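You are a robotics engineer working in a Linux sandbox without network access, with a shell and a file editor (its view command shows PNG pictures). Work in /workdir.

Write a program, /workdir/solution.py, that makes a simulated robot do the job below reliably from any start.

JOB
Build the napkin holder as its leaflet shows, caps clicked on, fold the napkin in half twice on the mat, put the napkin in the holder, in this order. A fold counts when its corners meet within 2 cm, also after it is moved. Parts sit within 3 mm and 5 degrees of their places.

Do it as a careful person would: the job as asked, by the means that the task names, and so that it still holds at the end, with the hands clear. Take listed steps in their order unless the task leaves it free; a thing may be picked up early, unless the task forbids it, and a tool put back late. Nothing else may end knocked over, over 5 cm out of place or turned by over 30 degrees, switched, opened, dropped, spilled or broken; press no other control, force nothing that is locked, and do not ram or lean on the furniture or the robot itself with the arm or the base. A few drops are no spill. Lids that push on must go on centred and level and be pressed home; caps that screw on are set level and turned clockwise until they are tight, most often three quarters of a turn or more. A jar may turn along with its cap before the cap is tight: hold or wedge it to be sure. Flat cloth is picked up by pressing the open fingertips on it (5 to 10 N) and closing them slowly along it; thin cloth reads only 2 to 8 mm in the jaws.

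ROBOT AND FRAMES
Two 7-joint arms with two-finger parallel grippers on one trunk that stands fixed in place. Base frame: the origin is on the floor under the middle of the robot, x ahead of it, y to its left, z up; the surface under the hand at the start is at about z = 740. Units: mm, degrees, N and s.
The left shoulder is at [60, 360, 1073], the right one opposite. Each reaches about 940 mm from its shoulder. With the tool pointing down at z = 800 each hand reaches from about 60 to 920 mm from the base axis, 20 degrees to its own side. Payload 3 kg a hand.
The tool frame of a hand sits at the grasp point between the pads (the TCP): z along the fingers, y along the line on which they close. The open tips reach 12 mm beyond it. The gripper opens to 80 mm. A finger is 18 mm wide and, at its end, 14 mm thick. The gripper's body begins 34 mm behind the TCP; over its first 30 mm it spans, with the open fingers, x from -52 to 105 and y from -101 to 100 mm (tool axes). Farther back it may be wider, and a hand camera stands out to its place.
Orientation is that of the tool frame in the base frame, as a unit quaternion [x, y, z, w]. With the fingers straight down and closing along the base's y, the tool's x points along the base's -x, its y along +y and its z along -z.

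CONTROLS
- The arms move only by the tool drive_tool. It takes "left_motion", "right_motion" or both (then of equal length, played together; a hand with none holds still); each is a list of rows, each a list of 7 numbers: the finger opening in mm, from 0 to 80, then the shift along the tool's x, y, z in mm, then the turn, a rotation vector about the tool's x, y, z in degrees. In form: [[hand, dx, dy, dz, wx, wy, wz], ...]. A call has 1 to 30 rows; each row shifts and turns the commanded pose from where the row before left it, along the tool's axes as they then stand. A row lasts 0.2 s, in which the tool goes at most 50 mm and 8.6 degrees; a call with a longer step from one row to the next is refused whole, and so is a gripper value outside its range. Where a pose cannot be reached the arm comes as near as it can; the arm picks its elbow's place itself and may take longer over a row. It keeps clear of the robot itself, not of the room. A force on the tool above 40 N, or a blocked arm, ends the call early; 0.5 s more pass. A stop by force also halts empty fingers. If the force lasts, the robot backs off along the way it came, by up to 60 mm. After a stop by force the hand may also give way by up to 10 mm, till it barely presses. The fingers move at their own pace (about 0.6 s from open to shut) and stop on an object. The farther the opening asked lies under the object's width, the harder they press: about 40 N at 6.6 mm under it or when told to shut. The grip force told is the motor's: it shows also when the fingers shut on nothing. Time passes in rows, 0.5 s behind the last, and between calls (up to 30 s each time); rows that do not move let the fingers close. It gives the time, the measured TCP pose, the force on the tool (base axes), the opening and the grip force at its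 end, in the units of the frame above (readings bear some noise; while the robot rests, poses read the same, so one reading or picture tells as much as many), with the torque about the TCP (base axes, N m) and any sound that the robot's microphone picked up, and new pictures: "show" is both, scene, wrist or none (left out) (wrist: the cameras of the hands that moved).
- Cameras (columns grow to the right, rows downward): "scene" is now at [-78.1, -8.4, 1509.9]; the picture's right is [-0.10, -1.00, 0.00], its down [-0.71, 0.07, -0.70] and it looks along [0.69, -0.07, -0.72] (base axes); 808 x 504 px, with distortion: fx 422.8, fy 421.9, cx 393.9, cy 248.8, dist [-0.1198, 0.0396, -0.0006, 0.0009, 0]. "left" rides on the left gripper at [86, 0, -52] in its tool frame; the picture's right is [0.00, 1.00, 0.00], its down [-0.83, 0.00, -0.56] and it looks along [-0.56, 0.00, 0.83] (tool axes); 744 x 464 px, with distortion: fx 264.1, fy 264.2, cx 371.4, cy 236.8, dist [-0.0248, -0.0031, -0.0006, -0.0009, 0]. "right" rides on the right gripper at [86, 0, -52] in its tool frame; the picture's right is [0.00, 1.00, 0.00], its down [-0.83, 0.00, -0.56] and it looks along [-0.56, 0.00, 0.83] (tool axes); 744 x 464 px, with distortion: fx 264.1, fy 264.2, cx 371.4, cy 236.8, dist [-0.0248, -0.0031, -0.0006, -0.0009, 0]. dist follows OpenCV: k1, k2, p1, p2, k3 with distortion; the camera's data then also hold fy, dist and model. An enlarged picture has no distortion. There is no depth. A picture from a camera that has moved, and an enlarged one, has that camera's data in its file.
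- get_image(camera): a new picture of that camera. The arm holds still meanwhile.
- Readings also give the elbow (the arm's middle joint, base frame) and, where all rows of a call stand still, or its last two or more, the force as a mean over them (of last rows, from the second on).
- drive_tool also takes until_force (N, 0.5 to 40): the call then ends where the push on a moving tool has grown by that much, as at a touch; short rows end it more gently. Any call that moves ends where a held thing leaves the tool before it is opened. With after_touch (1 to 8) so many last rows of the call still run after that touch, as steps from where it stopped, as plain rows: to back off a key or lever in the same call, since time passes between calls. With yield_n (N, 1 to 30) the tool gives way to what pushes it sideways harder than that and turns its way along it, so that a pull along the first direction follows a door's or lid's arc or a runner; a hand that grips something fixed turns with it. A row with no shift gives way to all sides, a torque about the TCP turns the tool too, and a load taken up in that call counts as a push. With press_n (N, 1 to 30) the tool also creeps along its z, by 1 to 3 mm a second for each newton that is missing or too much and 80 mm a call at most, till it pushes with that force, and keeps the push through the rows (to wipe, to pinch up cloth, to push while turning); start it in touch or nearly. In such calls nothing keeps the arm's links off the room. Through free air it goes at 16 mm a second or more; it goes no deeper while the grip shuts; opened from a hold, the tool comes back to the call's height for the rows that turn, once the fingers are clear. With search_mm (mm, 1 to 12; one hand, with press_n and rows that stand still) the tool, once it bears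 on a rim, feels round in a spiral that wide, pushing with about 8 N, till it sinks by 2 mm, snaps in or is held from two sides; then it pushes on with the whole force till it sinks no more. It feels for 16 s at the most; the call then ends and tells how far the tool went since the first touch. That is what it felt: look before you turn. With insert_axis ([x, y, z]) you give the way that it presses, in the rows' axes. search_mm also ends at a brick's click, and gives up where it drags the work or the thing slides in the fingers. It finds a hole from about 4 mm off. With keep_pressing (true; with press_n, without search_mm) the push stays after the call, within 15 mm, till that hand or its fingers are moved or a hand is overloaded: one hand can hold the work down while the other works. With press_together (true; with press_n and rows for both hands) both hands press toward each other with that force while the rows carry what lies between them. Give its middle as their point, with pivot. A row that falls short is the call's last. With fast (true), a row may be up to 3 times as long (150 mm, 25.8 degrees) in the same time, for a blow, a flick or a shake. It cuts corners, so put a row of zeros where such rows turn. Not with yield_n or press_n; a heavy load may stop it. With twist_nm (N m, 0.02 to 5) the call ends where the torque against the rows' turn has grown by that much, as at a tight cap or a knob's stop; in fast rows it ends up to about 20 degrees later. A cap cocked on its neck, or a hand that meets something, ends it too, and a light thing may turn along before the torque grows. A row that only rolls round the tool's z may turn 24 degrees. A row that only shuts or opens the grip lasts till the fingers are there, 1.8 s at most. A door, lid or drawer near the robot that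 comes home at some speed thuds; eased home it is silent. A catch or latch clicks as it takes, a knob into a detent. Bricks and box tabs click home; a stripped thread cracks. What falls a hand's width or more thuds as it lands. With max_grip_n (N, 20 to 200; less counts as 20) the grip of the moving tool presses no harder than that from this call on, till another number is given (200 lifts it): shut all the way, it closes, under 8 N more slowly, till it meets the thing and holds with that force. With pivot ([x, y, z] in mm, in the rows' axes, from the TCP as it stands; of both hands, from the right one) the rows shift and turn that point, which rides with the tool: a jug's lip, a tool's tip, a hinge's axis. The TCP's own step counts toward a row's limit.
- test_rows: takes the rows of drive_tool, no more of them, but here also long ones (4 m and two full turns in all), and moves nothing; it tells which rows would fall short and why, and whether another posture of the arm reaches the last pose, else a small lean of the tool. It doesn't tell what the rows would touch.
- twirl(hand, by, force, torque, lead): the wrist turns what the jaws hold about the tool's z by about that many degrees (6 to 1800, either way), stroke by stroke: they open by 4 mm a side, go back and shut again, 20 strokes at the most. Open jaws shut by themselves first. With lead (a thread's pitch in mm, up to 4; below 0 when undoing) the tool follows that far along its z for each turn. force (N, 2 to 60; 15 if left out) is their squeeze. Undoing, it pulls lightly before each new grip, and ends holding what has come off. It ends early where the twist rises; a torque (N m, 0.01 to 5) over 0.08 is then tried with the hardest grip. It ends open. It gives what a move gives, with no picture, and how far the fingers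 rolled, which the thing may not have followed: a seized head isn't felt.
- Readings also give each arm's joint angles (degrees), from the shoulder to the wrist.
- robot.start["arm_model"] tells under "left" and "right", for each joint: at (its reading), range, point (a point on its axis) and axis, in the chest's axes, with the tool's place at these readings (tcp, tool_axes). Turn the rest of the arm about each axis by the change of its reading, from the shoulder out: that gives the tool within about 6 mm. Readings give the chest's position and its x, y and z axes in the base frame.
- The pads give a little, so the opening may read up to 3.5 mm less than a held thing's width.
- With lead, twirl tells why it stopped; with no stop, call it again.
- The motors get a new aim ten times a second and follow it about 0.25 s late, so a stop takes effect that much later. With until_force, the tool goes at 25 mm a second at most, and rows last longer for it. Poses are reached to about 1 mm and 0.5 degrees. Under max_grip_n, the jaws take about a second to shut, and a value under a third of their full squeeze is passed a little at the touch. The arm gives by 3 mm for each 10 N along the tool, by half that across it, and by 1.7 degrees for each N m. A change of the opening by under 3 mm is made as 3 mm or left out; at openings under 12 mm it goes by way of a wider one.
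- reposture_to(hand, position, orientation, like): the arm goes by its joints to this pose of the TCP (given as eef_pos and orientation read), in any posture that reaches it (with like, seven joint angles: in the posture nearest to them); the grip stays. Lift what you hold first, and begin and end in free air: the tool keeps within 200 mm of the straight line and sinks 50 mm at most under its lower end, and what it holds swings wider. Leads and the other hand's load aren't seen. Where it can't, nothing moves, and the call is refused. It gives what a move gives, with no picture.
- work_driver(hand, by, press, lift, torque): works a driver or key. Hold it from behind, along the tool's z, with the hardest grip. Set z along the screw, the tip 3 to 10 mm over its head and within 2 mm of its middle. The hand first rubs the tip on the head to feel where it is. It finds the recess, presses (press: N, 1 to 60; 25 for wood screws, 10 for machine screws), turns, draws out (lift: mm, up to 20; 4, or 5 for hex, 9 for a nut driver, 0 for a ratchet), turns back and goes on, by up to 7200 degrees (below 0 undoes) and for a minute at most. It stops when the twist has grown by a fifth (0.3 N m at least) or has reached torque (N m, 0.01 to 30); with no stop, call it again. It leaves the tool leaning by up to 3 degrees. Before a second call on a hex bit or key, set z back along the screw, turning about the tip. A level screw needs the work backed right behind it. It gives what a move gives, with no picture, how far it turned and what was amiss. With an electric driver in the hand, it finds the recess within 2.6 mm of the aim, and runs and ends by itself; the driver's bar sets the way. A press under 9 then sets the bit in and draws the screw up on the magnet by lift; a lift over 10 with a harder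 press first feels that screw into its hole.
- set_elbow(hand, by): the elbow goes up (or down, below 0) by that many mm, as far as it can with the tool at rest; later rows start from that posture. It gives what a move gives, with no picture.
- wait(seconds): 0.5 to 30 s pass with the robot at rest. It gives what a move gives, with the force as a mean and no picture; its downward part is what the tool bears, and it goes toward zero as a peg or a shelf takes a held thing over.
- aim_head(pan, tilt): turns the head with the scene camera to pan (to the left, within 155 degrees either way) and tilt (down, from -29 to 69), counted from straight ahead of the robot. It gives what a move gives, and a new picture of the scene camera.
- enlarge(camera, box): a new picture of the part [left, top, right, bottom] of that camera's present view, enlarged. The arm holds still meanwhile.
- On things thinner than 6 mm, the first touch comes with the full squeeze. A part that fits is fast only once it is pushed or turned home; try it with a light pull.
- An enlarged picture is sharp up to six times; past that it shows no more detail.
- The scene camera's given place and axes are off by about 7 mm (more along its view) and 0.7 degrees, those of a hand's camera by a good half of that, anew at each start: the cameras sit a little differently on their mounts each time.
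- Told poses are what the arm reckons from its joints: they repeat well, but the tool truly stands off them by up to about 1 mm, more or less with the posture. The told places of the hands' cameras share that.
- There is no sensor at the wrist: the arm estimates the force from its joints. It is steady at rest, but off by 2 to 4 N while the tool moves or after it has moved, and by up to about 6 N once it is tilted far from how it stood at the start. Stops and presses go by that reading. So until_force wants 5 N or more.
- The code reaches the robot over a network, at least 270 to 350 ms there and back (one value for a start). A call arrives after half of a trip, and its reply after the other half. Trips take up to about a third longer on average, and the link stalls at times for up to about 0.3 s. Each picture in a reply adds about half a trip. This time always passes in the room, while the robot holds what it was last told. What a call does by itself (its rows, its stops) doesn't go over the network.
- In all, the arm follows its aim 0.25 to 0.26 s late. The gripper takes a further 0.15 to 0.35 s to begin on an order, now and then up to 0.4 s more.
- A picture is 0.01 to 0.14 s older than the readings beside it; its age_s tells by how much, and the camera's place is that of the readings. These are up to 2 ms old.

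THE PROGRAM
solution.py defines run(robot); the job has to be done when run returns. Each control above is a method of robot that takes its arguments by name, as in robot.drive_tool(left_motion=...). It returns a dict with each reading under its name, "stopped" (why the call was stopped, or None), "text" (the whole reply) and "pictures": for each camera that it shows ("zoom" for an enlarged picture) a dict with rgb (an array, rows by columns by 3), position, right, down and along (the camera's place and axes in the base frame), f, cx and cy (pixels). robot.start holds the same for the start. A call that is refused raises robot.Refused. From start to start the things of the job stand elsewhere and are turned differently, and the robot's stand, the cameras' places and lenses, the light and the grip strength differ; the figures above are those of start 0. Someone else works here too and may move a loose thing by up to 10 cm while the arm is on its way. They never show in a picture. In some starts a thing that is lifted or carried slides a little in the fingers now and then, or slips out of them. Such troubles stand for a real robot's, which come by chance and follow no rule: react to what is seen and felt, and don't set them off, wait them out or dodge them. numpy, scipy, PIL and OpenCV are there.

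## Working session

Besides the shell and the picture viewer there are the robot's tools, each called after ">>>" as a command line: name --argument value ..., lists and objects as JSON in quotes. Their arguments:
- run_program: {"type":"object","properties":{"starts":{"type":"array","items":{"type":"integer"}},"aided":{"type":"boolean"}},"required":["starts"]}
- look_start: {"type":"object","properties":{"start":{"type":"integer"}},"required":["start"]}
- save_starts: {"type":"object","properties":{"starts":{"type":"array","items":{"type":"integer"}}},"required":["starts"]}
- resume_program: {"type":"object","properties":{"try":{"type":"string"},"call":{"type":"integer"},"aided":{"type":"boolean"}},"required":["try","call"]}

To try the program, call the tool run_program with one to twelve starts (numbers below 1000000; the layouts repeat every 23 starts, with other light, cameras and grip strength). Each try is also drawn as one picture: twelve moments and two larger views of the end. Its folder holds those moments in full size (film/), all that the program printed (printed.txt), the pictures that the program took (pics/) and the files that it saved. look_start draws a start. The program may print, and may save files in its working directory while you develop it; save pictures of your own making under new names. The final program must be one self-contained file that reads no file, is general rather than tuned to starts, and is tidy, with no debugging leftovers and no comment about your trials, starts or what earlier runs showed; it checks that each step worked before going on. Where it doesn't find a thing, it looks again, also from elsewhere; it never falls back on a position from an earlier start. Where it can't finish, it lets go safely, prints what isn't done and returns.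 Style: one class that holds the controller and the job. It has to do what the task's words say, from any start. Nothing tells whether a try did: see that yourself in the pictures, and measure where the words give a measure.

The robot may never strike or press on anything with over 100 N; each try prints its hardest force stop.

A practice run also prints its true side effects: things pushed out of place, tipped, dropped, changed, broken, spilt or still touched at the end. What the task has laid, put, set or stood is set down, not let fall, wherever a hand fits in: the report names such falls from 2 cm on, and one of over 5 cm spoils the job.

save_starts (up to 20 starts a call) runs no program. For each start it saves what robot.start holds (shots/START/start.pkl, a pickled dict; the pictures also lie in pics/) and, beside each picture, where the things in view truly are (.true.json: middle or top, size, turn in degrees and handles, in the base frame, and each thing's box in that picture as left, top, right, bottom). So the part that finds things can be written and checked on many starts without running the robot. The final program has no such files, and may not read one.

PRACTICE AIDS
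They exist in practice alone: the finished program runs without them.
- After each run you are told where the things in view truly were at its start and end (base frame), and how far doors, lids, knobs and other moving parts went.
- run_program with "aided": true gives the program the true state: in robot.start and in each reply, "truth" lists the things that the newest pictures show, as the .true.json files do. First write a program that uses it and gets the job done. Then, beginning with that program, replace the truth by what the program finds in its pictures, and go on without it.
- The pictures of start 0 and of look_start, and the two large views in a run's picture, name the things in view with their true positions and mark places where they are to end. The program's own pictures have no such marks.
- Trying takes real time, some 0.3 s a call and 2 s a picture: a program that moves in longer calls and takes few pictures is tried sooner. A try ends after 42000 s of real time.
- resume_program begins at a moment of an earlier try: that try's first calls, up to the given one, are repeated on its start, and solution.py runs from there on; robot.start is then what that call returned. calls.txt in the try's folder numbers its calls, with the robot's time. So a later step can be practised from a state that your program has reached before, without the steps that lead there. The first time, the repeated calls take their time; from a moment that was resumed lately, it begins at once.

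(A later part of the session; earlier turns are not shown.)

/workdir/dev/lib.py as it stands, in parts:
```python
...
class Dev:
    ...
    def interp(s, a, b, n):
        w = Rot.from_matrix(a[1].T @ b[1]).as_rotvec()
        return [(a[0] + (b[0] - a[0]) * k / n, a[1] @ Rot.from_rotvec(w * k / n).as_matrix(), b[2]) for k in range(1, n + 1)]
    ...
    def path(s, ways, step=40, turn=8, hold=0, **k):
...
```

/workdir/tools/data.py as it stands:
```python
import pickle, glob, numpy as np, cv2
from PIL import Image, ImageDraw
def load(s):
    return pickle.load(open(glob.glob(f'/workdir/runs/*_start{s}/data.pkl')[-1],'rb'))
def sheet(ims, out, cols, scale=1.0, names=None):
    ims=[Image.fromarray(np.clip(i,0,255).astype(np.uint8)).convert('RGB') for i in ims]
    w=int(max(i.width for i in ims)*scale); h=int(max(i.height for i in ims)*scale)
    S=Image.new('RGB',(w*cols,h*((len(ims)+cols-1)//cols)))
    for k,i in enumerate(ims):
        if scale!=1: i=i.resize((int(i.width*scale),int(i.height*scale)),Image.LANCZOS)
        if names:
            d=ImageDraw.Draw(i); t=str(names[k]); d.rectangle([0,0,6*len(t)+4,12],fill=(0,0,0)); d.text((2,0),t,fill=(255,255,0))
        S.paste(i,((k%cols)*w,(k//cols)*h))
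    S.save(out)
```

View /workdir/v/a.png

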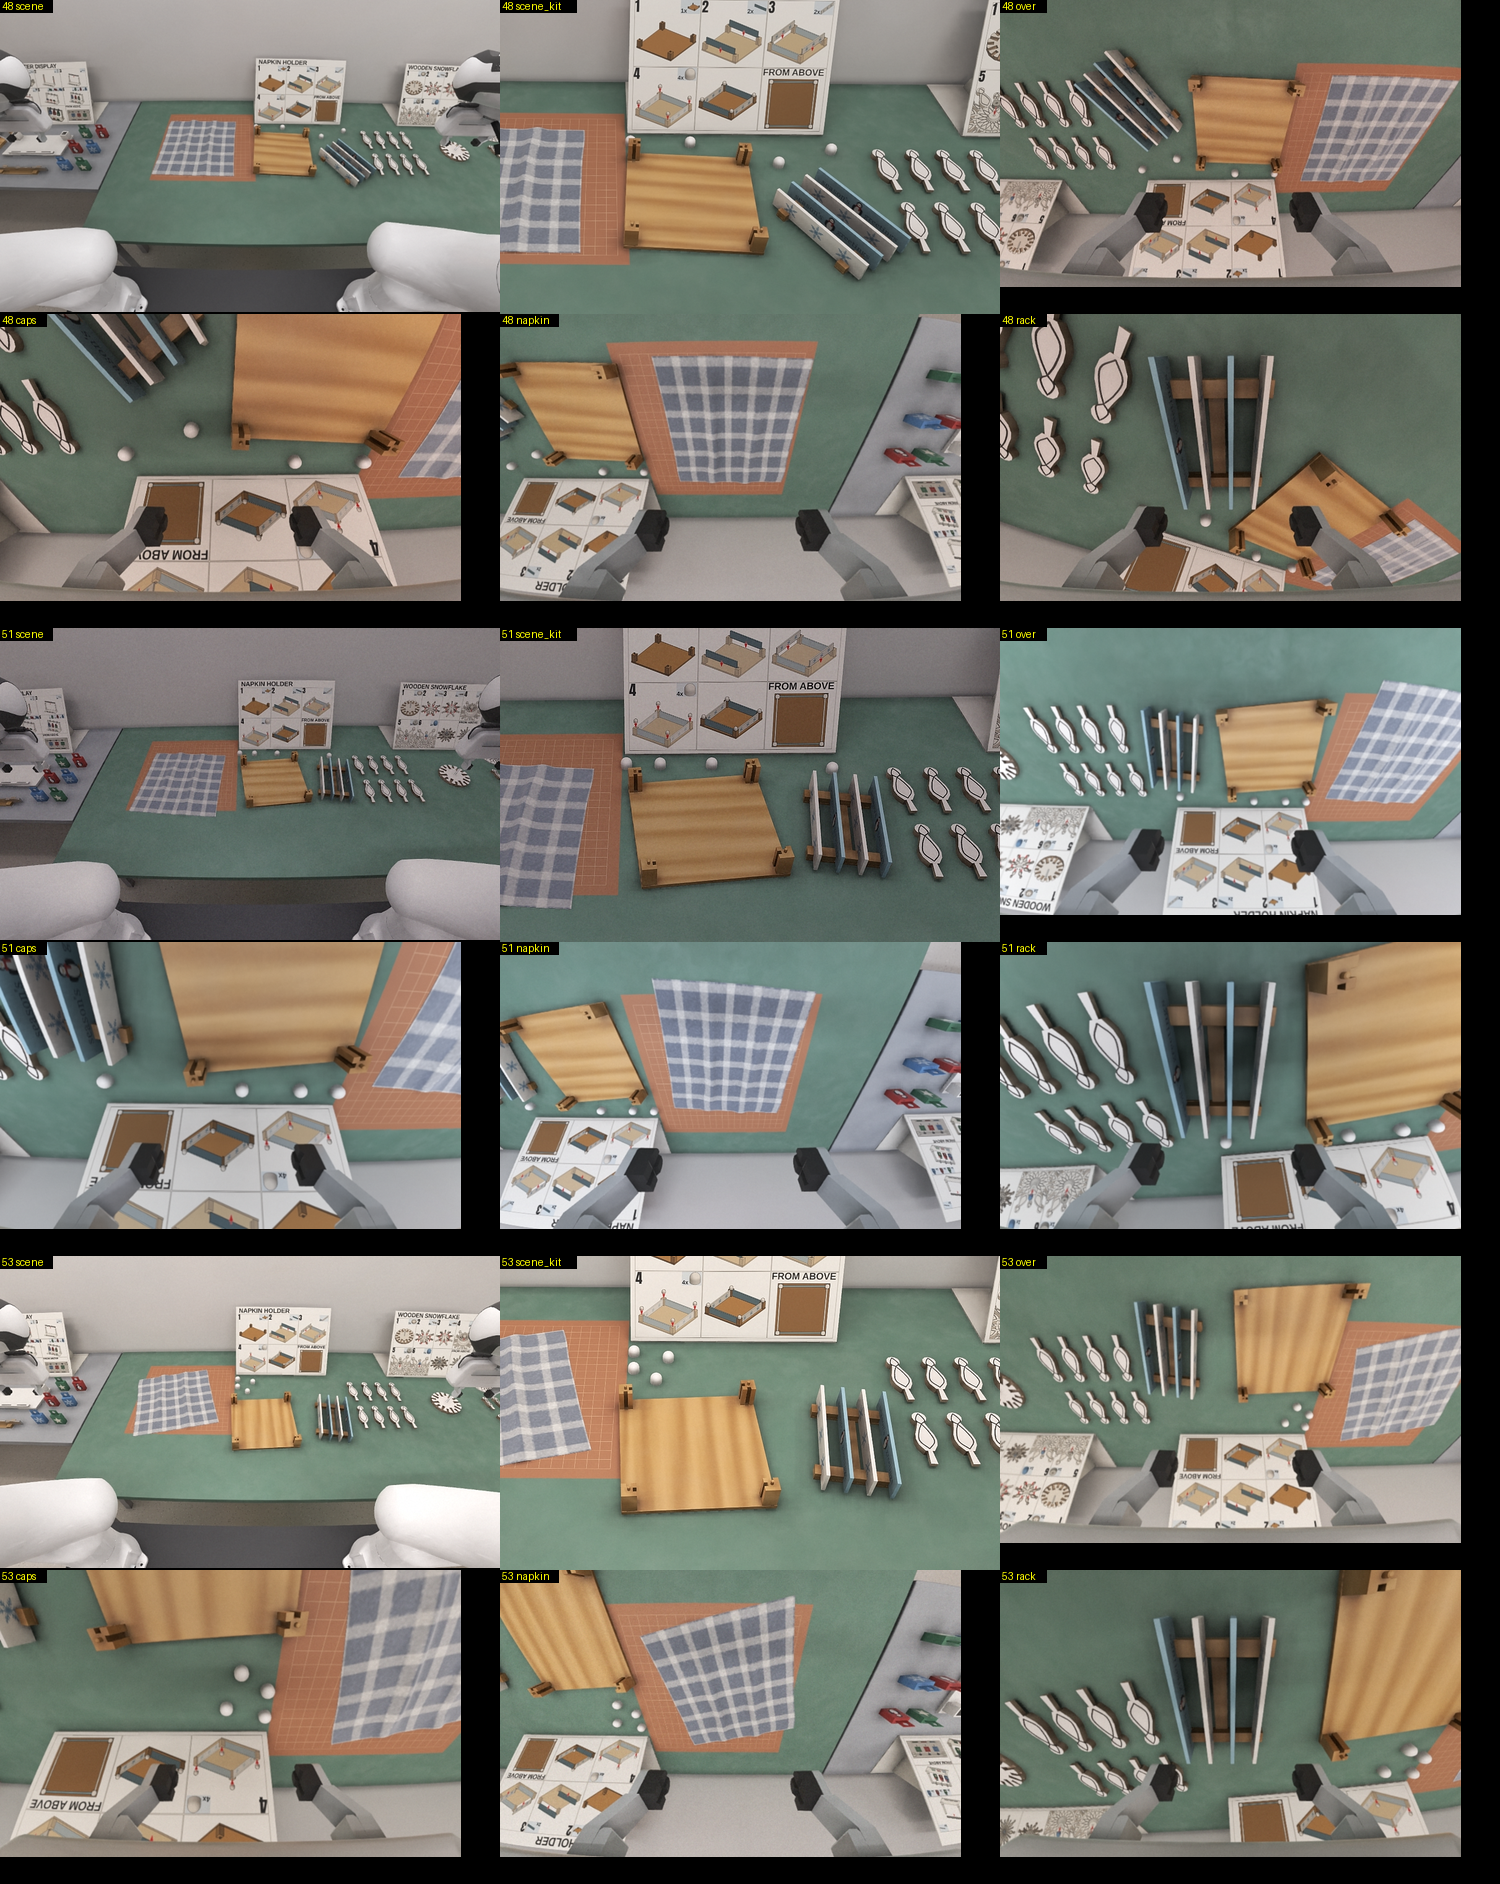

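```bash
mkdir -p /workdir/src && cd /workdir && cat > src/10_geo.py <<'E'


# ---------------------------------------------------------------- geometry

def vec(*values):
    return np.array(values, float)


def at(point, z):
    """The place above or below a point at height z."""
    return vec(point[0], point[1], z)


def norm(v):
    return np.linalg.norm(v, axis=-1)


def unit(v):
    return v / np.maximum(norm(v), 1e-9)[..., None]


def heading(degrees):
    """The level unit vector that points at this angle."""
    return vec(np.cos(np.radians(degrees)), np.sin(np.radians(degrees)), 0)


def bearing(v):
    return np.degrees(np.arctan2(v[1], v[0]))


def wrap(degrees, period=360):
    return (degrees + period / 2) % period - period / 2


def turn(rotvec):
    return Rotation.from_rotvec(np.radians(rotvec)).as_matrix()


def rotvec_of(axes):
    return np.degrees(Rotation.from_matrix(axes).as_rotvec())


def spin(degrees):
    c, s, _ = heading(degrees)
    return np.array([[c, -s, 0], [s, c, 0], [0, 0, 1]])


def frame(origin, axes=np.eye(3)):
    """A 4 x 4 pose."""
    pose = np.eye(4)
    pose[:3, :3], pose[:3, 3] = axes, origin
    return pose


def inverse(pose):
    return frame(-pose[:3, :3].T @ pose[:3, 3], pose[:3, :3].T)


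def apply(pose, points):
    return np.asarray(points, float) @ pose[:3, :3].T + pose[:3, 3]


def nudged(pose, step):
    """The pose, shifted by step[:3] and turned by step[3:] in its own axes."""
    return pose @ frame(step[:3], turn(step[3:]))


def yaw_of(pose):
    return bearing(pose[:, 0])


def tool(point, yaw, lean=0.0, toward=0.0):
    """A tool pose with the fingers down. At yaw 0 the camera is on the robot's side;
    the fingers lean by `lean` degrees toward the bearing `toward`."""
    return frame(point, turn(lean * heading(toward - 90)) @ spin(yaw) @ DOWN)


def yaw_and_lean(pose):
    """Splits a tool pose's orientation into its yaw and the rotation vector of its lean."""
    axis = np.cross([0, 0, -1], pose[:3, 2])
    lean = unit(axis) * np.degrees(np.arctan2(norm(axis), -pose[2, 2]))
    return yaw_of(turn(-lean) @ pose[:3, :3] @ DOWN), lean


def shifted(pose, shift):
    return frame(pose[:3, 3] + shift, pose[:3, :3])


def raised(pose, z):
    return frame(at(pose[:3, 3], z), pose[:3, :3])


def box(pose, x, y, z):
    """A box that spans these intervals in the given frame: its middle's pose and half sizes."""
    spans = np.array([x, y, z], float)
    return pose @ frame(spans.mean(1)), np.abs(spans[:, 1] - spans[:, 0]) / 2


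def moved_boxes(pose, boxes):
    return [(pose @ middle, half) for middle, half in boxes]


def distance_to_boxes(boxes, points):
    """Signed distance from each point to the nearest box."""
    nearest = np.full(len(points), np.inf)
    for middle, half in boxes:
        excess = np.abs((points - middle[:3, 3]) @ middle[:3, :3]) - half
        nearest = np.minimum(nearest, norm(np.maximum(excess, 0)) + np.minimum(excess.max(1), 0))
    return nearest


def hidden(boxes, eye, points):
    """Whether a box stands between the eye and each point."""
    blocked = np.zeros(len(points), bool)
    for middle, half in boxes:
        start = (eye - middle[:3, 3]) @ middle[:3, :3]
        ray = (points - eye) @ middle[:3, :3] + 1e-9
        one, other = (-half - start) / ray, (half - start) / ray
        enter, leave = np.minimum(one, other).max(1), np.maximum(one, other).min(1)
        blocked |= (enter < leave) & (enter < 1) & (leave > 0)
    return blocked
E
cat > src/00_head.py <<'E'
"""Builds the napkin holder, folds the napkin twice on the mat and lays it in the holder."""
import itertools

import cv2
import numpy as np
from scipy import ndimage
from scipy.spatial.transform import Rotation

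HANDS = ('left', 'right')
SIDE = {'left': 1, 'right': -1}
DOWN = np.diag([-1.0, 1.0, -1.0])
TABLE = 740.0
E
cat > src/20_cam.py <<'E'


# ---------------------------------------------------------------- pictures

def camera_pose(picture):
    axes = np.c_[picture['right'], picture['down'], picture['along']]
    return frame(picture['position'], Rotation.from_matrix(axes).as_matrix())


def project(view, points, camera=None):
    """Pixels of base-frame points; points outside the lens's field get pixels far off."""
    local = apply(inverse(view['camera'] if camera is None else camera), points)
    depth = np.maximum(local[..., 2], 1e-3)
    x, y = local[..., 0] / depth, local[..., 1] / depth
    r2 = np.minimum(x * x + y * y, 4.0)
    k1, k2, p1, p2, k3 = view.get('dist', np.zeros(5))
    radial = 1 + r2 * (k1 + r2 * (k2 + r2 * k3))
    u = x * radial + 2 * p1 * x * y + p2 * (r2 + 2 * x * x)
    v = y * radial + 2 * p2 * x * y + p1 * (r2 + 2 * y * y)
    pixels = np.stack([view['f'] * u + view['cx'], view.get('fy', view['f']) * v + view['cy']], -1)
    return np.where(r2[..., None] < 4.0, pixels, -1e4)


def inside(view, pixels, margin=0):
    height, width = view['rgb'].shape[:2]
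    return ((pixels >= margin) & (pixels <= vec(width - 1, height - 1) - margin)).all(-1)


def sample(image, pixels):
    """Bilinear samples of an image at a two-dimensional array of pixels."""
    return cv2.remap(image, pixels.astype(np.float32), None, cv2.INTER_LINEAR, borderMode=cv2.BORDER_REPLICATE)
E
cat > tools/colors.py <<'E'
import sys; sys.path.insert(0,'/workdir/tools')
from data import *
exec(''.join(open(f'/workdir/src/{f}').read() for f in ('00_head.py','10_geo.py','20_cam.py')))
np.set_printoptions(precision=2,suppress=True,linewidth=220)
def T(p,name): return [t for t in p['truth'] if t['name']==name and 'centre' in t]
for s in range(46,58):
    D=load(s); S=D['scene']
    H=T(S,'holder')[0]; N=T(S,'napkin')[0]
    for k in ('scene','over','holder0','holder90','rack','cap','napkin'):
        p=D[k]; p['camera']=camera_pose(p); img=p['rgb'].astype(np.float32)
        def col(P):
            u=project(p,np.array(P,float)); u=u[inside(p,u,5)]
            if len(u)<1: return None
            c=np.median(sample(img,u[None])[0],0); return c
        g=np.mgrid[-60:61:10,-60:61:10].reshape(2,-1).T
        L=np.log(img+4); a=L[...,1]-L[...,0]; b=L[...,1]-L[...,2]
        m=(a+b)>np.percentile(a+b,85); 
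        m=(a>0.05)&(b>-0.02)&(a+b>0.15)
        tab=np.median(img[m],0)
        f=lambda c:'      -      ' if c is None else '%4.0f %5.2f %5.2f'%(c[1],np.log((c[1]+4)/(c[0]+4)),np.log((c[1]+4)/(c[2]+4)))
        wood=col([[H['centre'][0]+x,H['centre'][1]+y,748] for x,y in g]); nap=col([[N['centre'][0]+x,N['centre'][1]+y,741] for x,y in g])
        my=[t for t in S['truth'] if t['name']=='mat'][0]['top'][1]
        mat=col([[x,my-185,740] for x in range(530,900,10)])
        def pan(n):
            P=[vec(*t['centre'][:2],783)+heading(t['yaw'])*d for t in T(S,n) for d in range(-80,80,10)]
            return col(P) if k=='rack' else None
        if s in (46,48,51,53,55) or k in('scene','rack','napkin'): print(s,'%-8s'%k,'tab',f(tab),'%.2f'%m.mean(),'| wood',f(wood),'| mat',f(mat),'| nap',f(nap),'| blue',f(pan('lettered panel')),'| wh',f(pan('snowflake panel')))
E
python3 tools/colors.py
```

```text
46 scene    tab  135  0.25  0.10 0.26 | wood  164 -0.18  0.37 | mat  129 -0.29  0.25 | nap  165  0.04 -0.04 | blue       -       | wh       -      
46 over     tab  135  0.25  0.11 0.35 | wood  160 -0.17  0.33 | mat  122 -0.31  0.26 | nap  171  0.04 -0.02 | blue       -       | wh       -      
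46 holder0  tab  136  0.24  0.11 0.27 | wood  153 -0.20  0.38 | mat  127 -0.30  0.27 | nap  186  0.03 -0.01 | blue       -       | wh       -      
46 holder90 tab  123  0.25  0.11 0.39 | wood  147 -0.17  0.35 | mat  110 -0.31  0.26 | nap  160  0.04 -0.02 | blue       -       | wh       -      
46 rack     tab  125  0.24  0.11 0.47 | wood  159 -0.18  0.39 | mat  123 -0.31  0.27 | nap       -       | blue  117  0.23 -0.06 | wh  169  0.02  0.03
46 cap      tab  128  0.24  0.11 0.48 | wood       -       | mat  135 -0.31  0.26 | nap       -       | blue       -       | wh       -      
46 napkin   tab  127  0.21  0.12 0.19 | wood  164 -0.21  0.39 | mat  130 -0.32  0.27 | nap  156  0.01 -0.02 | blue       -       | wh       -      
47 scene    tab  133  0.21  0.12 0.22 | wood  164 -0.22  0.42 | mat  138 -0.31  0.25 | nap  173  0.01 -0.02 | blue       -       | wh       -      
47 rack     tab  113  0.13  0.18 0.45 | wood  157 -0.29  0.46 | mat  113 -0.44  0.33 | nap       -       | blue  121  0.12 -0.01 | wh  203 -0.09  0.07
47 napkin   tab  136  0.19  0.13 0.26 | wood  166 -0.23  0.41 | mat  132 -0.34  0.26 | nap  161 -0.01 -0.02 | blue       -       | wh       -      
48 scene    tab  117  0.19  0.11 0.23 | wood  140 -0.26  0.44 | mat  110 -0.38  0.26 | nap  153 -0.01 -0.02 | blue       -       | wh       -      
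48 over     tab  107  0.12  0.13 0.39 | wood  133 -0.31  0.42 | mat   99 -0.45  0.27 | nap  145 -0.07  0.01 | blue       -       | wh       -      
48 holder0  tab   95  0.12  0.14 0.20 | wood  114 -0.33  0.42 | mat   90 -0.45  0.27 | nap  143 -0.07  0.01 | blue       -       | wh       -      
48 holder90 tab  105  0.13  0.14 0.34 | wood  117 -0.32  0.38 | mat   91 -0.45  0.28 | nap  145 -0.08  0.00 | blue       -       | wh       -      
48 rack     tab  101  0.12  0.13 0.55 | wood  114 -0.07  0.34 | mat  104 -0.36  0.28 | nap  134 -0.07  0.00 | blue  145  0.14 -0.04 | wh  182 -0.09  0.05
48 cap      tab   90  0.11  0.14 0.43 | wood  122 -0.35  0.43 | mat  129 -0.28  0.14 | nap       -       | blue       -       | wh       -      
48 napkin   tab  115  0.17  0.12 0.25 | wood  143 -0.26  0.41 | mat  111 -0.38  0.24 | nap  146 -0.02 -0.02 | blue       -       | wh       -      
49 scene    tab  139  0.25  0.09 0.24 | wood  169 -0.17  0.37 | mat  134 -0.09  0.24 | nap  168  0.05 -0.06 | blue       -       | wh       -      
49 rack     tab  124  0.18  0.13 0.50 | wood  166 -0.23  0.38 | mat       -       | nap       -       | blue  171  0.15 -0.04 | wh  208 -0.05  0.05
49 napkin   tab  130  0.21  0.10 0.22 | wood  157 -0.20  0.35 | mat  120 -0.32  0.24 | nap  155 -0.01 -0.02 | blue       -       | wh       -      
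50 scene    tab  127  0.19  0.11 0.26 | wood  158 -0.21  0.38 | mat  122 -0.34  0.27 | nap  154 -0.01 -0.04 | blue       -       | wh       -      
50 rack     tab  120  0.17  0.14 0.42 | wood  155 -0.22  0.40 | mat  120 -0.37  0.29 | nap  166 -0.03  0.01 | blue  176  0.14 -0.04 | wh  209 -0.03  0.04
50 napkin   tab  126  0.13  0.16 0.20 | wood  159 -0.26  0.42 | mat  122 -0.39  0.30 | nap  150 -0.06  0.00 | blue       -       | wh       -      
51 scene    tab   98  0.18  0.08 0.27 | wood  120 -0.26  0.37 | mat   91 -0.39  0.25 | nap  120 -0.04 -0.06 | blue       -       | wh       -      
51 over     tab  140  0.22  0.05 0.42 | wood  167 -0.19  0.32 | mat  135 -0.31  0.20 | nap  185  0.02 -0.06 | blue       -       | wh       -      
51 holder0  tab  125  0.23  0.06 0.21 | wood  143 -0.22  0.33 | mat  125 -0.31  0.21 | nap  183  0.02 -0.06 | blue       -       | wh       -      
51 holder90 tab  122  0.23  0.06 0.35 | wood  135 -0.20  0.30 | mat  115 -0.30  0.18 | nap  157  0.02 -0.06 | blue       -       | wh       -      
51 rack     tab  113  0.22  0.05 0.39 | wood  158 -0.20  0.34 | mat  127 -0.33  0.21 | nap       -       | blue  164  0.20 -0.10 | wh  202  0.00 -0.01
51 cap      tab   92  0.21  0.05 0.44 | wood       -       | mat       -       | nap       -       | blue       -       | wh       -      
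51 napkin   tab  140  0.23  0.05 0.31 | wood  172 -0.19  0.33 | mat  132 -0.32  0.20 | nap  167  0.03 -0.08 | blue       -       | wh       -      
52 scene    tab  124  0.15  0.20 0.22 | wood  154 -0.26  0.51 | mat  120 -0.40  0.36 | nap  152 -0.03  0.03 | blue       -       | wh       -      
52 rack     tab  112  0.12  0.16 0.39 | wood  156 -0.27  0.46 | mat  119 -0.41  0.32 | nap       -       | blue  148  0.11 -0.02 | wh  171 -0.09  0.07
52 napkin   tab  133  0.15  0.18 0.21 | wood  173 -0.24  0.48 | mat  130 -0.38  0.32 | nap  155 -0.04  0.03 | blue       -       | wh       -      
53 scene    tab  139  0.18  0.13 0.26 | wood  172 -0.24  0.42 | mat  131 -0.37  0.29 | nap  163 -0.02 -0.02 | blue       -       | wh       -      
53 over     tab  125  0.17  0.14 0.39 | wood  159 -0.23  0.39 | mat  124 -0.38  0.29 | nap  174 -0.02  0.00 | blue       -       | wh       -      
53 holder0  tab  139  0.17  0.14 0.34 | wood  160 -0.26  0.42 | mat  132 -0.39  0.29 | nap  195 -0.03  0.01 | blue       -       | wh       -      
53 holder90 tab  125  0.17  0.14 0.38 | wood  149 -0.24  0.38 | mat  120 -0.38  0.30 | nap  170 -0.03  0.00 | blue       -       | wh       -      
53 rack     tab  108  0.18  0.13 0.49 | wood  150 -0.23  0.42 | mat  116 -0.37  0.30 | nap       -       | blue   85  0.16  0.08 | wh  140 -0.01  0.09
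53 cap      tab  116  0.15  0.13 0.25 | wood       -       | mat  113 -0.39  0.27 | nap  179 -0.04  0.01 | blue       -       | wh       -      
53 napkin   tab  132  0.18  0.13 0.25 | wood  164 -0.22  0.41 | mat  124 -0.36  0.27 | nap  157 -0.01 -0.02 | blue       -       | wh       -      
54 scene    tab  120  0.20  0.11 0.26 | wood  152 -0.24  0.42 | mat  115 -0.38  0.27 | nap  150 -0.00 -0.04 | blue       -       | wh       -      
54 rack     tab  107  0.19  0.07 0.46 | wood  137 -0.25  0.38 | mat  105 -0.37  0.22 | nap       -       | blue  150  0.19 -0.10 | wh  187 -0.02 -0.00
54 napkin   tab   89  0.22  0.09 0.20 | wood  125 -0.21  0.39 | mat   91 -0.35  0.23 | nap  115  0.02 -0.04 | blue       -       | wh       -      
55 scene    tab  135  0.17  0.11 0.31 | wood  169 -0.24  0.40 | mat  123 -0.39  0.28 | nap  168 -0.03 -0.03 | blue       -       | wh       -      
55 over     tab  130  0.19  0.13 0.40 | wood  164 -0.23  0.38 | mat  121 -0.38  0.28 | nap  169 -0.02 -0.01 | blue       -       | wh       -      
55 holder0  tab  125  0.19  0.13 0.24 | wood  145 -0.26  0.40 | mat  116 -0.38  0.28 | nap  169 -0.02 -0.00 | blue       -       | wh       -      
55 holder90 tab  146  0.17  0.12 0.36 | wood  178 -0.23  0.37 | mat  140 -0.37  0.26 | nap  196 -0.03 -0.00 | blue       -       | wh       -      
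55 rack     tab  126  0.19  0.12 0.51 | wood  158 -0.24  0.42 | mat  118 -0.38  0.29 | nap       -       | blue   78  0.19 -0.00 | wh  105 -0.03  0.08
55 cap      tab  108  0.16  0.12 0.61 | wood       -       | mat       -       | nap       -       | blue       -       | wh       -      
55 napkin   tab  142  0.21  0.10 0.19 | wood  181 -0.19  0.37 | mat  137 -0.33  0.24 | nap  172  0.02 -0.04 | blue       -       | wh       -      
56 scene    tab  127  0.18  0.10 0.30 | wood  160 -0.22  0.39 | mat  128 -0.35  0.24 | nap  166 -0.01 -0.03 | blue       -       | wh       -      
56 rack     tab  131  0.17  0.09 0.44 | wood  172 -0.24  0.38 | mat  135 -0.36  0.26 | nap  189 -0.03 -0.03 | blue   95  0.15  0.03 | wh   77  0.00  0.07
56 napkin   tab  118  0.17  0.09 0.19 | wood  160 -0.23  0.37 | mat  120 -0.36  0.22 | nap  152 -0.03 -0.05 | blue       -       | wh       -      
57 scene    tab  128  0.17  0.15 0.26 | wood  159 -0.25  0.45 | mat  123 -0.38  0.29 | nap  167 -0.02 -0.00 | blue       -       | wh       -      
57 rack     tab  110  0.15  0.12 0.50 | wood  144 -0.25  0.41 | mat  112 -0.38  0.29 | nap  157 -0.04 -0.01 | blue  159  0.14 -0.05 | wh  192 -0.05  0.02
57 napkin   tab  108  0.14  0.14 0.20 | wood  134 -0.27  0.44 | mat  103 -0.40  0.29 | nap  134 -0.05  0.01 | blue       -       | wh       -      
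```

```bash
cd /workdir && cat > src/00_head.py <<'E'
"""Builds the napkin holder, folds the napkin twice on the mat and lays it in the holder."""
import itertools

import cv2
import numpy as np
from scipy import ndimage
from scipy.spatial.transform import Rotation

HANDS = ('left', 'right')
SIDE = {'left': 1, 'right': -1}
DOWN = np.diag([-1.0, 1.0, -1.0])
TABLE = 740.0

# The kit, in mm. Heights count from the underside of each part.
BASE_HALF, FLOOR, POST_AT, POST_HALF, POST_TOP, PEG_TOP = 123.0, 8.0, 111.0, 12.0, 48.0, 56.0
PANEL_HALF, PANEL_THICK, PANEL_HIGH, RACK_FLOOR = 103.0, 6.0, 39.0, 4.0
CAP_RADIUS, CAP_SIDE, CAP_HIGH = 11.0, 12.0, 20.0

# Colours as (log R/B, log G*G/(R*B)), once the camera's cast is taken out.
COLOURS = {'table': (-0.09, 0.31), 'wood': (0.61, 0.17), 'mat': (0.60, -0.08),
           'blue': (-0.27, 0.13), 'white': (0.05, 0.01), 'check': (-0.18, -0.09)}
E
cat >> src/20_cam.py <<'E'


def tints(rgb):
    """Per pixel: log R/B, log G*G/(R*B) and the log of the brightness."""
    red, green, blue = cv2.split(np.log(cv2.GaussianBlur(rgb.astype(np.float32), (0, 0), 0.7) + 4))
    return cv2.merge([red - blue, 2 * green - red - blue, (red + green + blue) / 3])


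def colour_cast(tint, cast):
    """Improves a guess of the camera's colour cast by the table's colour, if enough of it shows."""
    colours = tint[::4, ::4, :2].reshape(-1, 2) - COLOURS['table']
    for radius in (0.25, 0.12, 0.08):
        table = norm((colours - cast) * (1, 1.6)) < radius
        if table.mean() < 0.08:
            break
        cast = np.median(colours[table], axis=0)
    return cast


def has_colour(tint, *names):
    """Where the nearest of the known colours is one of these."""
    distances = np.stack([norm(tint[..., :2] - np.float32(c)) for c in COLOURS.values()], -1)
    return np.isin(distances.argmin(-1), [list(COLOURS).index(name) for name in names])


def plan(view, z, middle, half, step):
    """The view as seen from straight above, for things at height z:
    the places of its cells, their tints, and which of them the camera sees."""
    xs, ys = (np.arange(m - h, m + h, step) for m, h in zip(middle, np.broadcast_to(half, 2)))
    places = np.stack(np.broadcast_arrays(xs[:, None], ys[None], z), -1)
    pixels = project(view, places)
    seen = inside(view, pixels, 2) & (sample(view['covered'], pixels) < 0.5)
    return places, sample(view['tint'], pixels), seen


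def covered_pixels(view, boxes):
    """The part of the picture that these boxes fill."""
    mask = np.zeros(view['rgb'].shape[:2], np.float32)
    grid = np.array(list(itertools.product(np.linspace(-1, 1, 9), repeat=3)))
    for middle, half in boxes:
        pixels = project(view, apply(middle, grid * half))
        pixels = pixels[pixels[:, 0] > -1e4]
        if len(pixels):
            cv2.fillConvexPoly(mask, cv2.convexHull(pixels.astype(np.int32)), 1)
    return mask


def peaks(score, least, apart):
    """Indices of the local maxima above a threshold, best first."""
    found = np.argwhere((score == ndimage.maximum_filter(score, 5)) & (score > least))
    kept = []
    for index in sorted(map(tuple, found), key=lambda i: -score[i]):
        if all(norm(np.subtract(index, other)) > apart for other in kept):
            kept.append(index)
    return kept
E
cat > src/25_models.py <<'E'


# ---------------------------------------------------------------- shapes

def finger_boxes(opening):
    gap = opening / 2
    return [box(np.eye(4), x, (side * gap, side * (gap + thick)), z) for side in (1, -1)
            for x, thick, z in (((-9, 9), 14, (2, 12)), ((-10, 10), 19, (-8, 2)), ((-11, 11), 26, (-34, -8)))]


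def hand_boxes(opening):
    """Fingers, body, camera and wrist in the tool's frame."""
    origin = np.eye(4)
    camera = frame((90, 0, -63), turn((0, -34, 0)))
    return finger_boxes(opening) + [
        box(origin, (-22, 22), (-101, 101), (-60, -34)), box(origin, (-32, 32), (-104, 104), (-100, -60)),
        box(origin, (-52, 0), (-18, 18), (-80, -41)), box(camera, (-15, 15), (-22, 22), (-14, 14)),
        box(origin, (0, 85), (-15, 15), (-95, -62)), box(origin, (-46, 46), (-46, 46), (-260, -100))]


def grown(boxes, margin):
    return [(middle, half + margin) for middle, half in boxes]


def post_frame(corner):
    """A post's place on the holder, with x and y pointing outward."""
    return frame((0, 0, 0), spin(90 * corner)) @ frame((POST_AT, POST_AT, 0))


def slot_frame(side):
    """Where a seated panel stands on the holder, with x along it."""
    return frame((0, 0, 0), spin(90 * side)) @ frame((POST_AT, 0, FLOOR), spin(90))


def prism_edges(pose, corners, bottom, top):
    ring = list(zip(corners, corners[1:] + corners[:1]))
    edges = [((*a, z), (*b, z)) for a, b in ring for z in (bottom, top)] + [((*a, bottom), (*a, top)) for a in corners]
    return [apply(pose, edge) for edge in edges]


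def rectangle(x, y):
    return [(x, y), (-x, y), (-x, -y), (x, -y)]


def panel_box(pose):
    return box(pose, (-PANEL_HALF, PANEL_HALF), (-PANEL_THICK / 2, PANEL_THICK / 2), (0, PANEL_HIGH))


def cap_box(pose):
    return box(pose, (-CAP_RADIUS, CAP_RADIUS), (-CAP_RADIUS, CAP_RADIUS), (0, CAP_HIGH))


def cap_frame(corner):
    return post_frame(corner) @ frame((0, 0, POST_TOP))


def holder_boxes():
    boxes = [box(np.eye(4), (-BASE_HALF, BASE_HALF), (-BASE_HALF, BASE_HALF), (0, FLOOR))]
    for corner in range(4):
        boxes += [box(post_frame(corner), x, y, (0, POST_TOP)) for x, y in (
            ((-6, 12), (-6, 12)), ((-12, 0), (3.5, 12)), ((3.5, 12), (-12, 0)), ((-12, -3.5), (-12, -3.5)))]
        boxes.append(box(post_frame(corner), (-2.7, 2.7), (-2.7, 2.7), (0, PEG_TOP)))
    return boxes


def edge_outline(edges, solids, covers=()):
    """An outline function for straight edges: eye -> visible points and their directions."""
    points, directions = [], []
    for a, b in edges:
        length = norm(b - a)
        count = max(1, round(length ** 0.7 / 1.3))
        points += [a + (b - a) * t for t in np.linspace(1.5, length - 1.5, count + 2)[1:-1] / length]
        directions += [unit(b - a)] * count
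    points, directions = np.array(points), np.array(directions)
    blockers = grown(solids, -0.15) + list(covers)

    def outline(eye):
        visible = ~hidden(blockers, eye, points)
        return points[visible], directions[visible]
    return outline


def holder_outline(sides=(), corners=()):
    """The holder's edges that show with panels on these sides and caps on these corners."""
    post = [(12, 12), (-12, 12), (-12, 3.5), (-6, 3.5), (-6, -3.5), (-12, -3.5),
            (-12, -12), (-3.5, -12), (-3.5, -6), (3.5, -6), (3.5, -12), (12, -12)]
    edges, inner = [], POST_AT - POST_HALF
    for k in range(4):
        edges += [edge for edge in prism_edges(post_frame(k), post, FLOOR, POST_TOP) if edge[:, 2].max() > FLOOR]
        side = frame((0, 0, 0), spin(90 * k))
        edges += [apply(side, [(BASE_HALF, -half, z), (BASE_HALF, half, z)]) for half, z in ((BASE_HALF, 0), (inner, FLOOR))]
    covers = grown([panel_box(slot_frame(k)) for k in sides], 0.7) + [cap_box(cap_frame(k)) for k in corners]
    return edge_outline(edges, holder_boxes(), covers)


def panel_outline():
    """The edges of a panel's top face."""
    edges = prism_edges(np.eye(4), rectangle(PANEL_HALF, PANEL_THICK / 2), 0, PANEL_HIGH)
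    top = [edge for edge in edges if edge[:, 2].min() > 0]
    return edge_outline(top + [edge for edge in top if norm(edge[1] - edge[0]) < 10] * 3, [panel_box(np.eye(4))])


def cap_outline(eye):
    """A cap's silhouette: a short cylinder under a dome."""
    rings = [(CAP_RADIUS, z) for z in np.linspace(0, CAP_SIDE, 5)[:-1]]
    rings += [(CAP_RADIUS * c, CAP_SIDE + (CAP_HIGH - CAP_SIDE) * s) for c, s, _ in map(heading, range(0, 91, 6))]
    circle = np.array([heading(a) for a in range(0, 360, 6)])
    points = np.concatenate([circle * radius + (0, 0, z) for radius, z in rings])
    axes = Rotation.align_vectors([unit(vec(0, 0, 10) - eye)], [(0, 0, 1)])[0].as_matrix()
    local = (points - eye) @ axes
    hull = points[cv2.convexHull(np.float32(local[:, :2] / local[:, 2:] * 1000), returnPoints=False)[:, 0]]
    hull = np.vstack([hull, hull[:1]])
    along = np.r_[0, np.cumsum(norm(np.diff(hull, axis=0)))]
    even = np.stack([np.interp(np.linspace(0, along[-1], 61)[:-1], along, hull[:, k]) for k in range(3)], -1)
    return even, unit(np.roll(even, -1, 0) - np.roll(even, 1, 0))


# ---------------------------------------------------------------- fitting shapes to pictures

def edge_profiles(view, outline, pose, reach):
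    """Along the normals of a shape's visible outline: how sharply the colour changes within `reach` pixels.
    `pose` is the shape's place in the camera's frame."""
    points, directions = outline(inverse(pose)[:3, 3])
    pixels = project(view, apply(pose, points), np.eye(4))
    tangents = project(view, apply(pose, points + 0.5 * directions), np.eye(4)) - pixels
    usable = inside(view, pixels, 4) & (norm(tangents) > 0.05) & (norm(tangents) < 10)
    usable[usable] = view['covered'][tuple(np.round(pixels[usable, ::-1]).astype(int).T)] < 0.5
    points, pixels, tangents = points[usable], pixels[usable], unit(tangents[usable])
    normals = tangents[:, ::-1] * (1, -1)
    offsets = np.arange(-reach, reach + 0.1, 0.5)
    if not len(points):
        return points, pixels, normals, offsets, np.zeros((0, len(offsets)))
    lines = pixels[:, None] + normals[:, None] * np.r_[-reach - 0.5, offsets, reach + 0.5][:, None]
    colours = sum(sample(view['smooth'], lines + tangents[:, None] * k) for k in (-1, 0, 1)) / 3
    return points, pixels, normals, offsets, norm(colours[:, 2:] - colours[:, :-2])


def normal_shifts(view, place, params, points, normals):
    """How far each point moves along its normal, in pixels, per unit of each parameter."""
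    here = project(view, apply(place(view, params), points), np.eye(4))
    return np.stack([((project(view, apply(place(view, params + step), points), np.eye(4)) - here) * normals).sum(1) / 0.01
                     for step in np.eye(len(params)) * 0.01], -1)


def sweep(view, outline, place, params, spans):
    """The best of a grid of parameters within the spans, by the edges that the outline then lies on."""
    points, _, normals, offsets, edges = edge_profiles(view, outline, place(view, params), 40)
    if len(points) < 10:
        return params
    edges = ndimage.maximum_filter1d(np.tanh(edges / 15), 3, axis=1)
    shifts = normal_shifts(view, place, params, points, normals)
    counts = np.clip(np.ceil(spans * np.percentile(np.abs(shifts), 80, axis=0) / 1.5), 0, 10).astype(int)
    grid = np.array(list(itertools.product(*(np.linspace(-s, s, 2 * n + 1) * (n > 0) for s, n in zip(spans, counts)))))
    index = np.clip(np.round((grid @ shifts.T - offsets[0]) * 2), 0, len(offsets) - 1).astype(int)
    return params + grid[edges[np.arange(len(points)), index].sum(1).argmax()]


def fit(views, outline, place, params, prior, spread):
    """Moves an outline onto the edges in the views. place(view, params) gives its pose in the camera's frame;
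    the parameters are expected within `spread` of `prior`.
    Returns the parameters and, for the worst view, the share of the outline that lies on an edge."""
    params, spread = np.array(params, float), np.array(spread, float)
    for width in (3, 2.5, 2, 1.5, 1.2, 1, 1, 1):
        rows, targets, support = [np.diag(1 / spread)], [(prior - params) / spread], []
        for view in views:
            points, _, normals, offsets, edges = edge_profiles(view, outline, place(view, params), np.ceil(2 * width) + 1)
            if len(points) < 10:
                return params, 0.0
            crest = np.zeros_like(edges)
            crest[:, 1:-1] = edges[:, 1:-1] * (edges[:, 1:-1] >= np.maximum(edges[:, :-2], edges[:, 2:]))
            best = np.clip((np.sqrt(crest) * np.exp(-(offsets / width) ** 2 / 4)).argmax(1), 1, len(offsets) - 2)
            before, top, after = (edges[np.arange(len(best)), best + k] for k in (-1, 0, 1))
            offset = offsets[best] + np.clip(0.25 * (after - before) / (2 * top - before - after + 1e-6), -0.5, 0.5)
            weight = np.clip((top - 4) / 10, 0, 1) / (1 + (2 * offset / width) ** 2)
            rows.append(normal_shifts(view, place, params, points, normals) * weight[:, None])
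            targets.append(offset * weight)
            support.append(np.mean((top > 5) & (np.abs(offset) < 1.2)))
        params = params + np.linalg.lstsq(np.vstack(rows), np.concatenate(targets), rcond=None)[0]
    return params, min(support)


def upright(params):
    """The pose of a thing that stands level: x, y, z and yaw."""
    return frame(params[:3], spin(params[3]))


def place_upright(view, params):
    return inverse(view['camera']) @ upright(params)


def track(view, outline, pose, spans, height_spread=1.0):
    """Finds a level thing near this pose. Spans: along its x, along its y, in yaw."""
    def place(view, params):
        return inverse(view['camera']) @ pose @ upright(params)
    spans = vec(spans[0], spans[1], 0, spans[2])
    params = sweep(view, outline, place, np.zeros(4), spans)
    params = sweep(view, outline, place, params, spans / 3)
    params, support = fit([view], outline, place, params, params * (1, 1, 0, 1), (10, 10, height_spread, spans[3] + 1e-3))
    return pose @ upright(params), support
E
cat > tools/vis.py <<'E'
import sys, time, glob; sys.path.insert(0,'/workdir/tools')
from data import *
exec(''.join(open(f).read() for f in sorted(glob.glob('/workdir/src/[012]*.py'))))
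np.set_printoptions(precision=2,suppress=True,linewidth=220)
def T(p,name): return [t for t in p['truth'] if t['name']==name and 'centre' in t]
def mkview(p, mount=np.zeros(6), extra=()):
    v=dict(p); v['camera']=nudged(camera_pose(p),mount)
    v['smooth']=cv2.GaussianBlur(p['rgb'].astype(np.float32),(0,0),0.6)
    t=tints(p['rgb']); c=colour_cast(t,np.zeros(2)); v['cast']=c; t[...,:2]-=c; v['tint']=t
    boxes=[]
    if 'tcp' in p:
        v['tool']=frame(p['tcp'],Rotation.from_quat(p['quat']).as_matrix())
        boxes=moved_boxes(v['tool'],grown(finger_boxes(p['width'])+hand_boxes(0)[6:7],4))
    v['covered']=covered_pixels(v,boxes+list(extra))
    return v
def draw(v,outline,pose,cam=None,scale=2,img=None,col=(255,0,0)):
    if img is None:
        img=v['rgb'].copy(); img[v['covered']>0.5]=img[v['covered']>0.5]*0.7+np.array([0,0,70]); img=cv2.resize(img,None,fx=scale,fy=scale,interpolation=cv2.INTER_CUBIC)
    cam=v['camera'] if cam is None else cam
    pts,pix,_,_,_=edge_profiles(v,outline,inverse(cam)@pose,2)
    for u in pix: cv2.circle(img,tuple(np.round(((u+0.5)*scale-0.5)*16).astype(int)),12,col,-1,cv2.LINE_AA,4)
    return img
E
cat > tools/t1.py <<'E'
from vis import *
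O=holder_outline()
for s in range(46,58):
    D=load(s); H=T(D['scene'],'holder')[0]; p0=vec(*H['centre'][:2],740,H['yaw'])
    for keys in (['holder0','holder90','holder180'],['lholder0','lholder-90']):
        V=[mkview(D[k]) for k in keys]; t=time.time(); out=[]
        for v in V:
            pose,sup=track(v,O,upright(p0+vec(8,-6,0,2)),(18,18,4),5); v['single']=pose
            out.append('%s %.2f'%(np.r_[pose[:3,3]-p0[:3],wrap(yaw_of(pose)-p0[3])].round(1),sup))
        print(s,' '.join(out),'%.1fs'%(time.time()-t))
    if s==51: sheet([draw(v,O,v['single']) for v in V[:1]],'/workdir/v/a.png',1)
E
cd tools && python3 t1.py
```

```text
46 [-2.2 -2.3  0.9 -0.3] 0.84 [ 2.  -2.2  1.  -0.4] 0.84 [ 2.1  1.9  0.6 -0.4] 0.85 0.4s
46 [ 1.4  0.1  2.  -0.2] 0.91 [ 0.6 -1.5  1.9 -0.2] 0.91 0.2s
47 [-0.2 -1.7  5.7  0.3] 0.87 [ 1.4 -1.1  5.5  0.3] 0.87 [0.9 0.9 5.5 0.2] 0.87 0.3s
47 [ 1.8 -1.3  0.2  0.1] 0.51 [ 1.3 -0.4 -4.1  0.1] 0.69 0.2s
48 [ 2.5 -0.4 -4.7  0.2] 0.86 [ 2.3  3.7 -4.3  0.2] 0.85 [-1.5  3.6 -4.1  0.3] 0.88 0.3s
48 [ 1.   2.6 -1.3  0.1] 0.87 [ 1.8  1.7 -1.1  0.1] 0.91 0.2s
49 [-0.2  0.1 -1.6 -0.1] 0.91 [-0.6  0.1 -1.5 -0.1] 0.89 [-0.6 -0.3 -1.4 -0.1] 0.90 0.3s
49 [-0.6  2.5 -0.6 -0.5] 0.90 [ 3.7 -1.6 -0.4 -0.5] 0.92 0.2s
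50 [ 4.9 -2.2 -3.8  0.1] 0.89 [ 2.9  3.9 -5.   0.1] 0.87 [-3.5  2.2 -4.5 -0. ] 0.94 0.3s
50 [ 1.9 -2.5  1.8  0.2] 0.90 [ 1.1 -0.5  2.6  0.5] 0.90 0.2s
51 [1.3 0.3 0.5 0. ] 0.85 [ 0.6  2.5  0.9 -0.2] 0.85 [-2.3  1.4  0.2 -0.2] 0.88 0.3s
51 [1.4 0.2 4.6 0.3] 0.86 [-1.4  0.9  3.9  0.3] 0.88 0.2s
52 [-0.4 -3.  -2.  -0.3] 0.88 [ 3.1 -0.4 -2.2 -0.4] 0.88 [ 0.4  3.  -1.7 -0.3] 0.91 0.4s
52 [ 3.4 -0.3 -3.5 -0.3] 0.84 [ 0.5 -2.2 -3.4 -0.3] 0.85 0.2s
53 [ 7.6  6.9 -3.4  0.5] 0.58 [-0.   7.8 -3.1  0.5] 0.60 [-7.2 -0.4 -2.6  0.6] 0.62 0.3s
53 [ 4.3  0.6 -3.3 -0. ] 0.89 [-0.4 -5.6 -3.4 -0.1] 0.90 0.2s
54 [ 2.  -1.3 -1.3  0.3] 0.60 [ 3.1  1.4 -1.6  0.2] 0.60 [-2.7 -4.3 -1.2  0.2] 0.59 0.3s
54 [-3.4 -5.  -1.   0.4] 0.86 [-3.5  1.2 -1.   0.4] 0.87 0.2s
55 [-3.5 -5.  -0.1 -0.4] 0.83 [ 4.9 -4.4  0.1 -0.4] 0.85 [ 4.8  4.1 -0.1 -0.4] 0.84 0.3s
55 [ 1.7 -2.5 -4.2 -0. ] 0.88 [-0.7 -3.3 -4.4 -0.1] 0.85 0.2s
56 [-0.3  4.   0.7  0.3] 0.89 [-3.6 -1.2  0.3  0.2] 0.88 [ 1.9 -4.5  0.4  0.3] 0.89 0.3s
56 [-3.3 -0.2 -0.4  0.8] 0.89 [ 1.   3.7 -0.1  0.7] 0.88 0.2s
57 [2.  1.6 0.8 0.1] 0.91 [-0.8  2.4  0.4  0.1] 0.84 [-1.6  0.3  0.3  0.1] 0.89 0.3s
57 [-3.2  1.9 -0.6  0.3] 0.57 [ 0.9  3.7 -0.3  0.2] 0.56 0.2s
```

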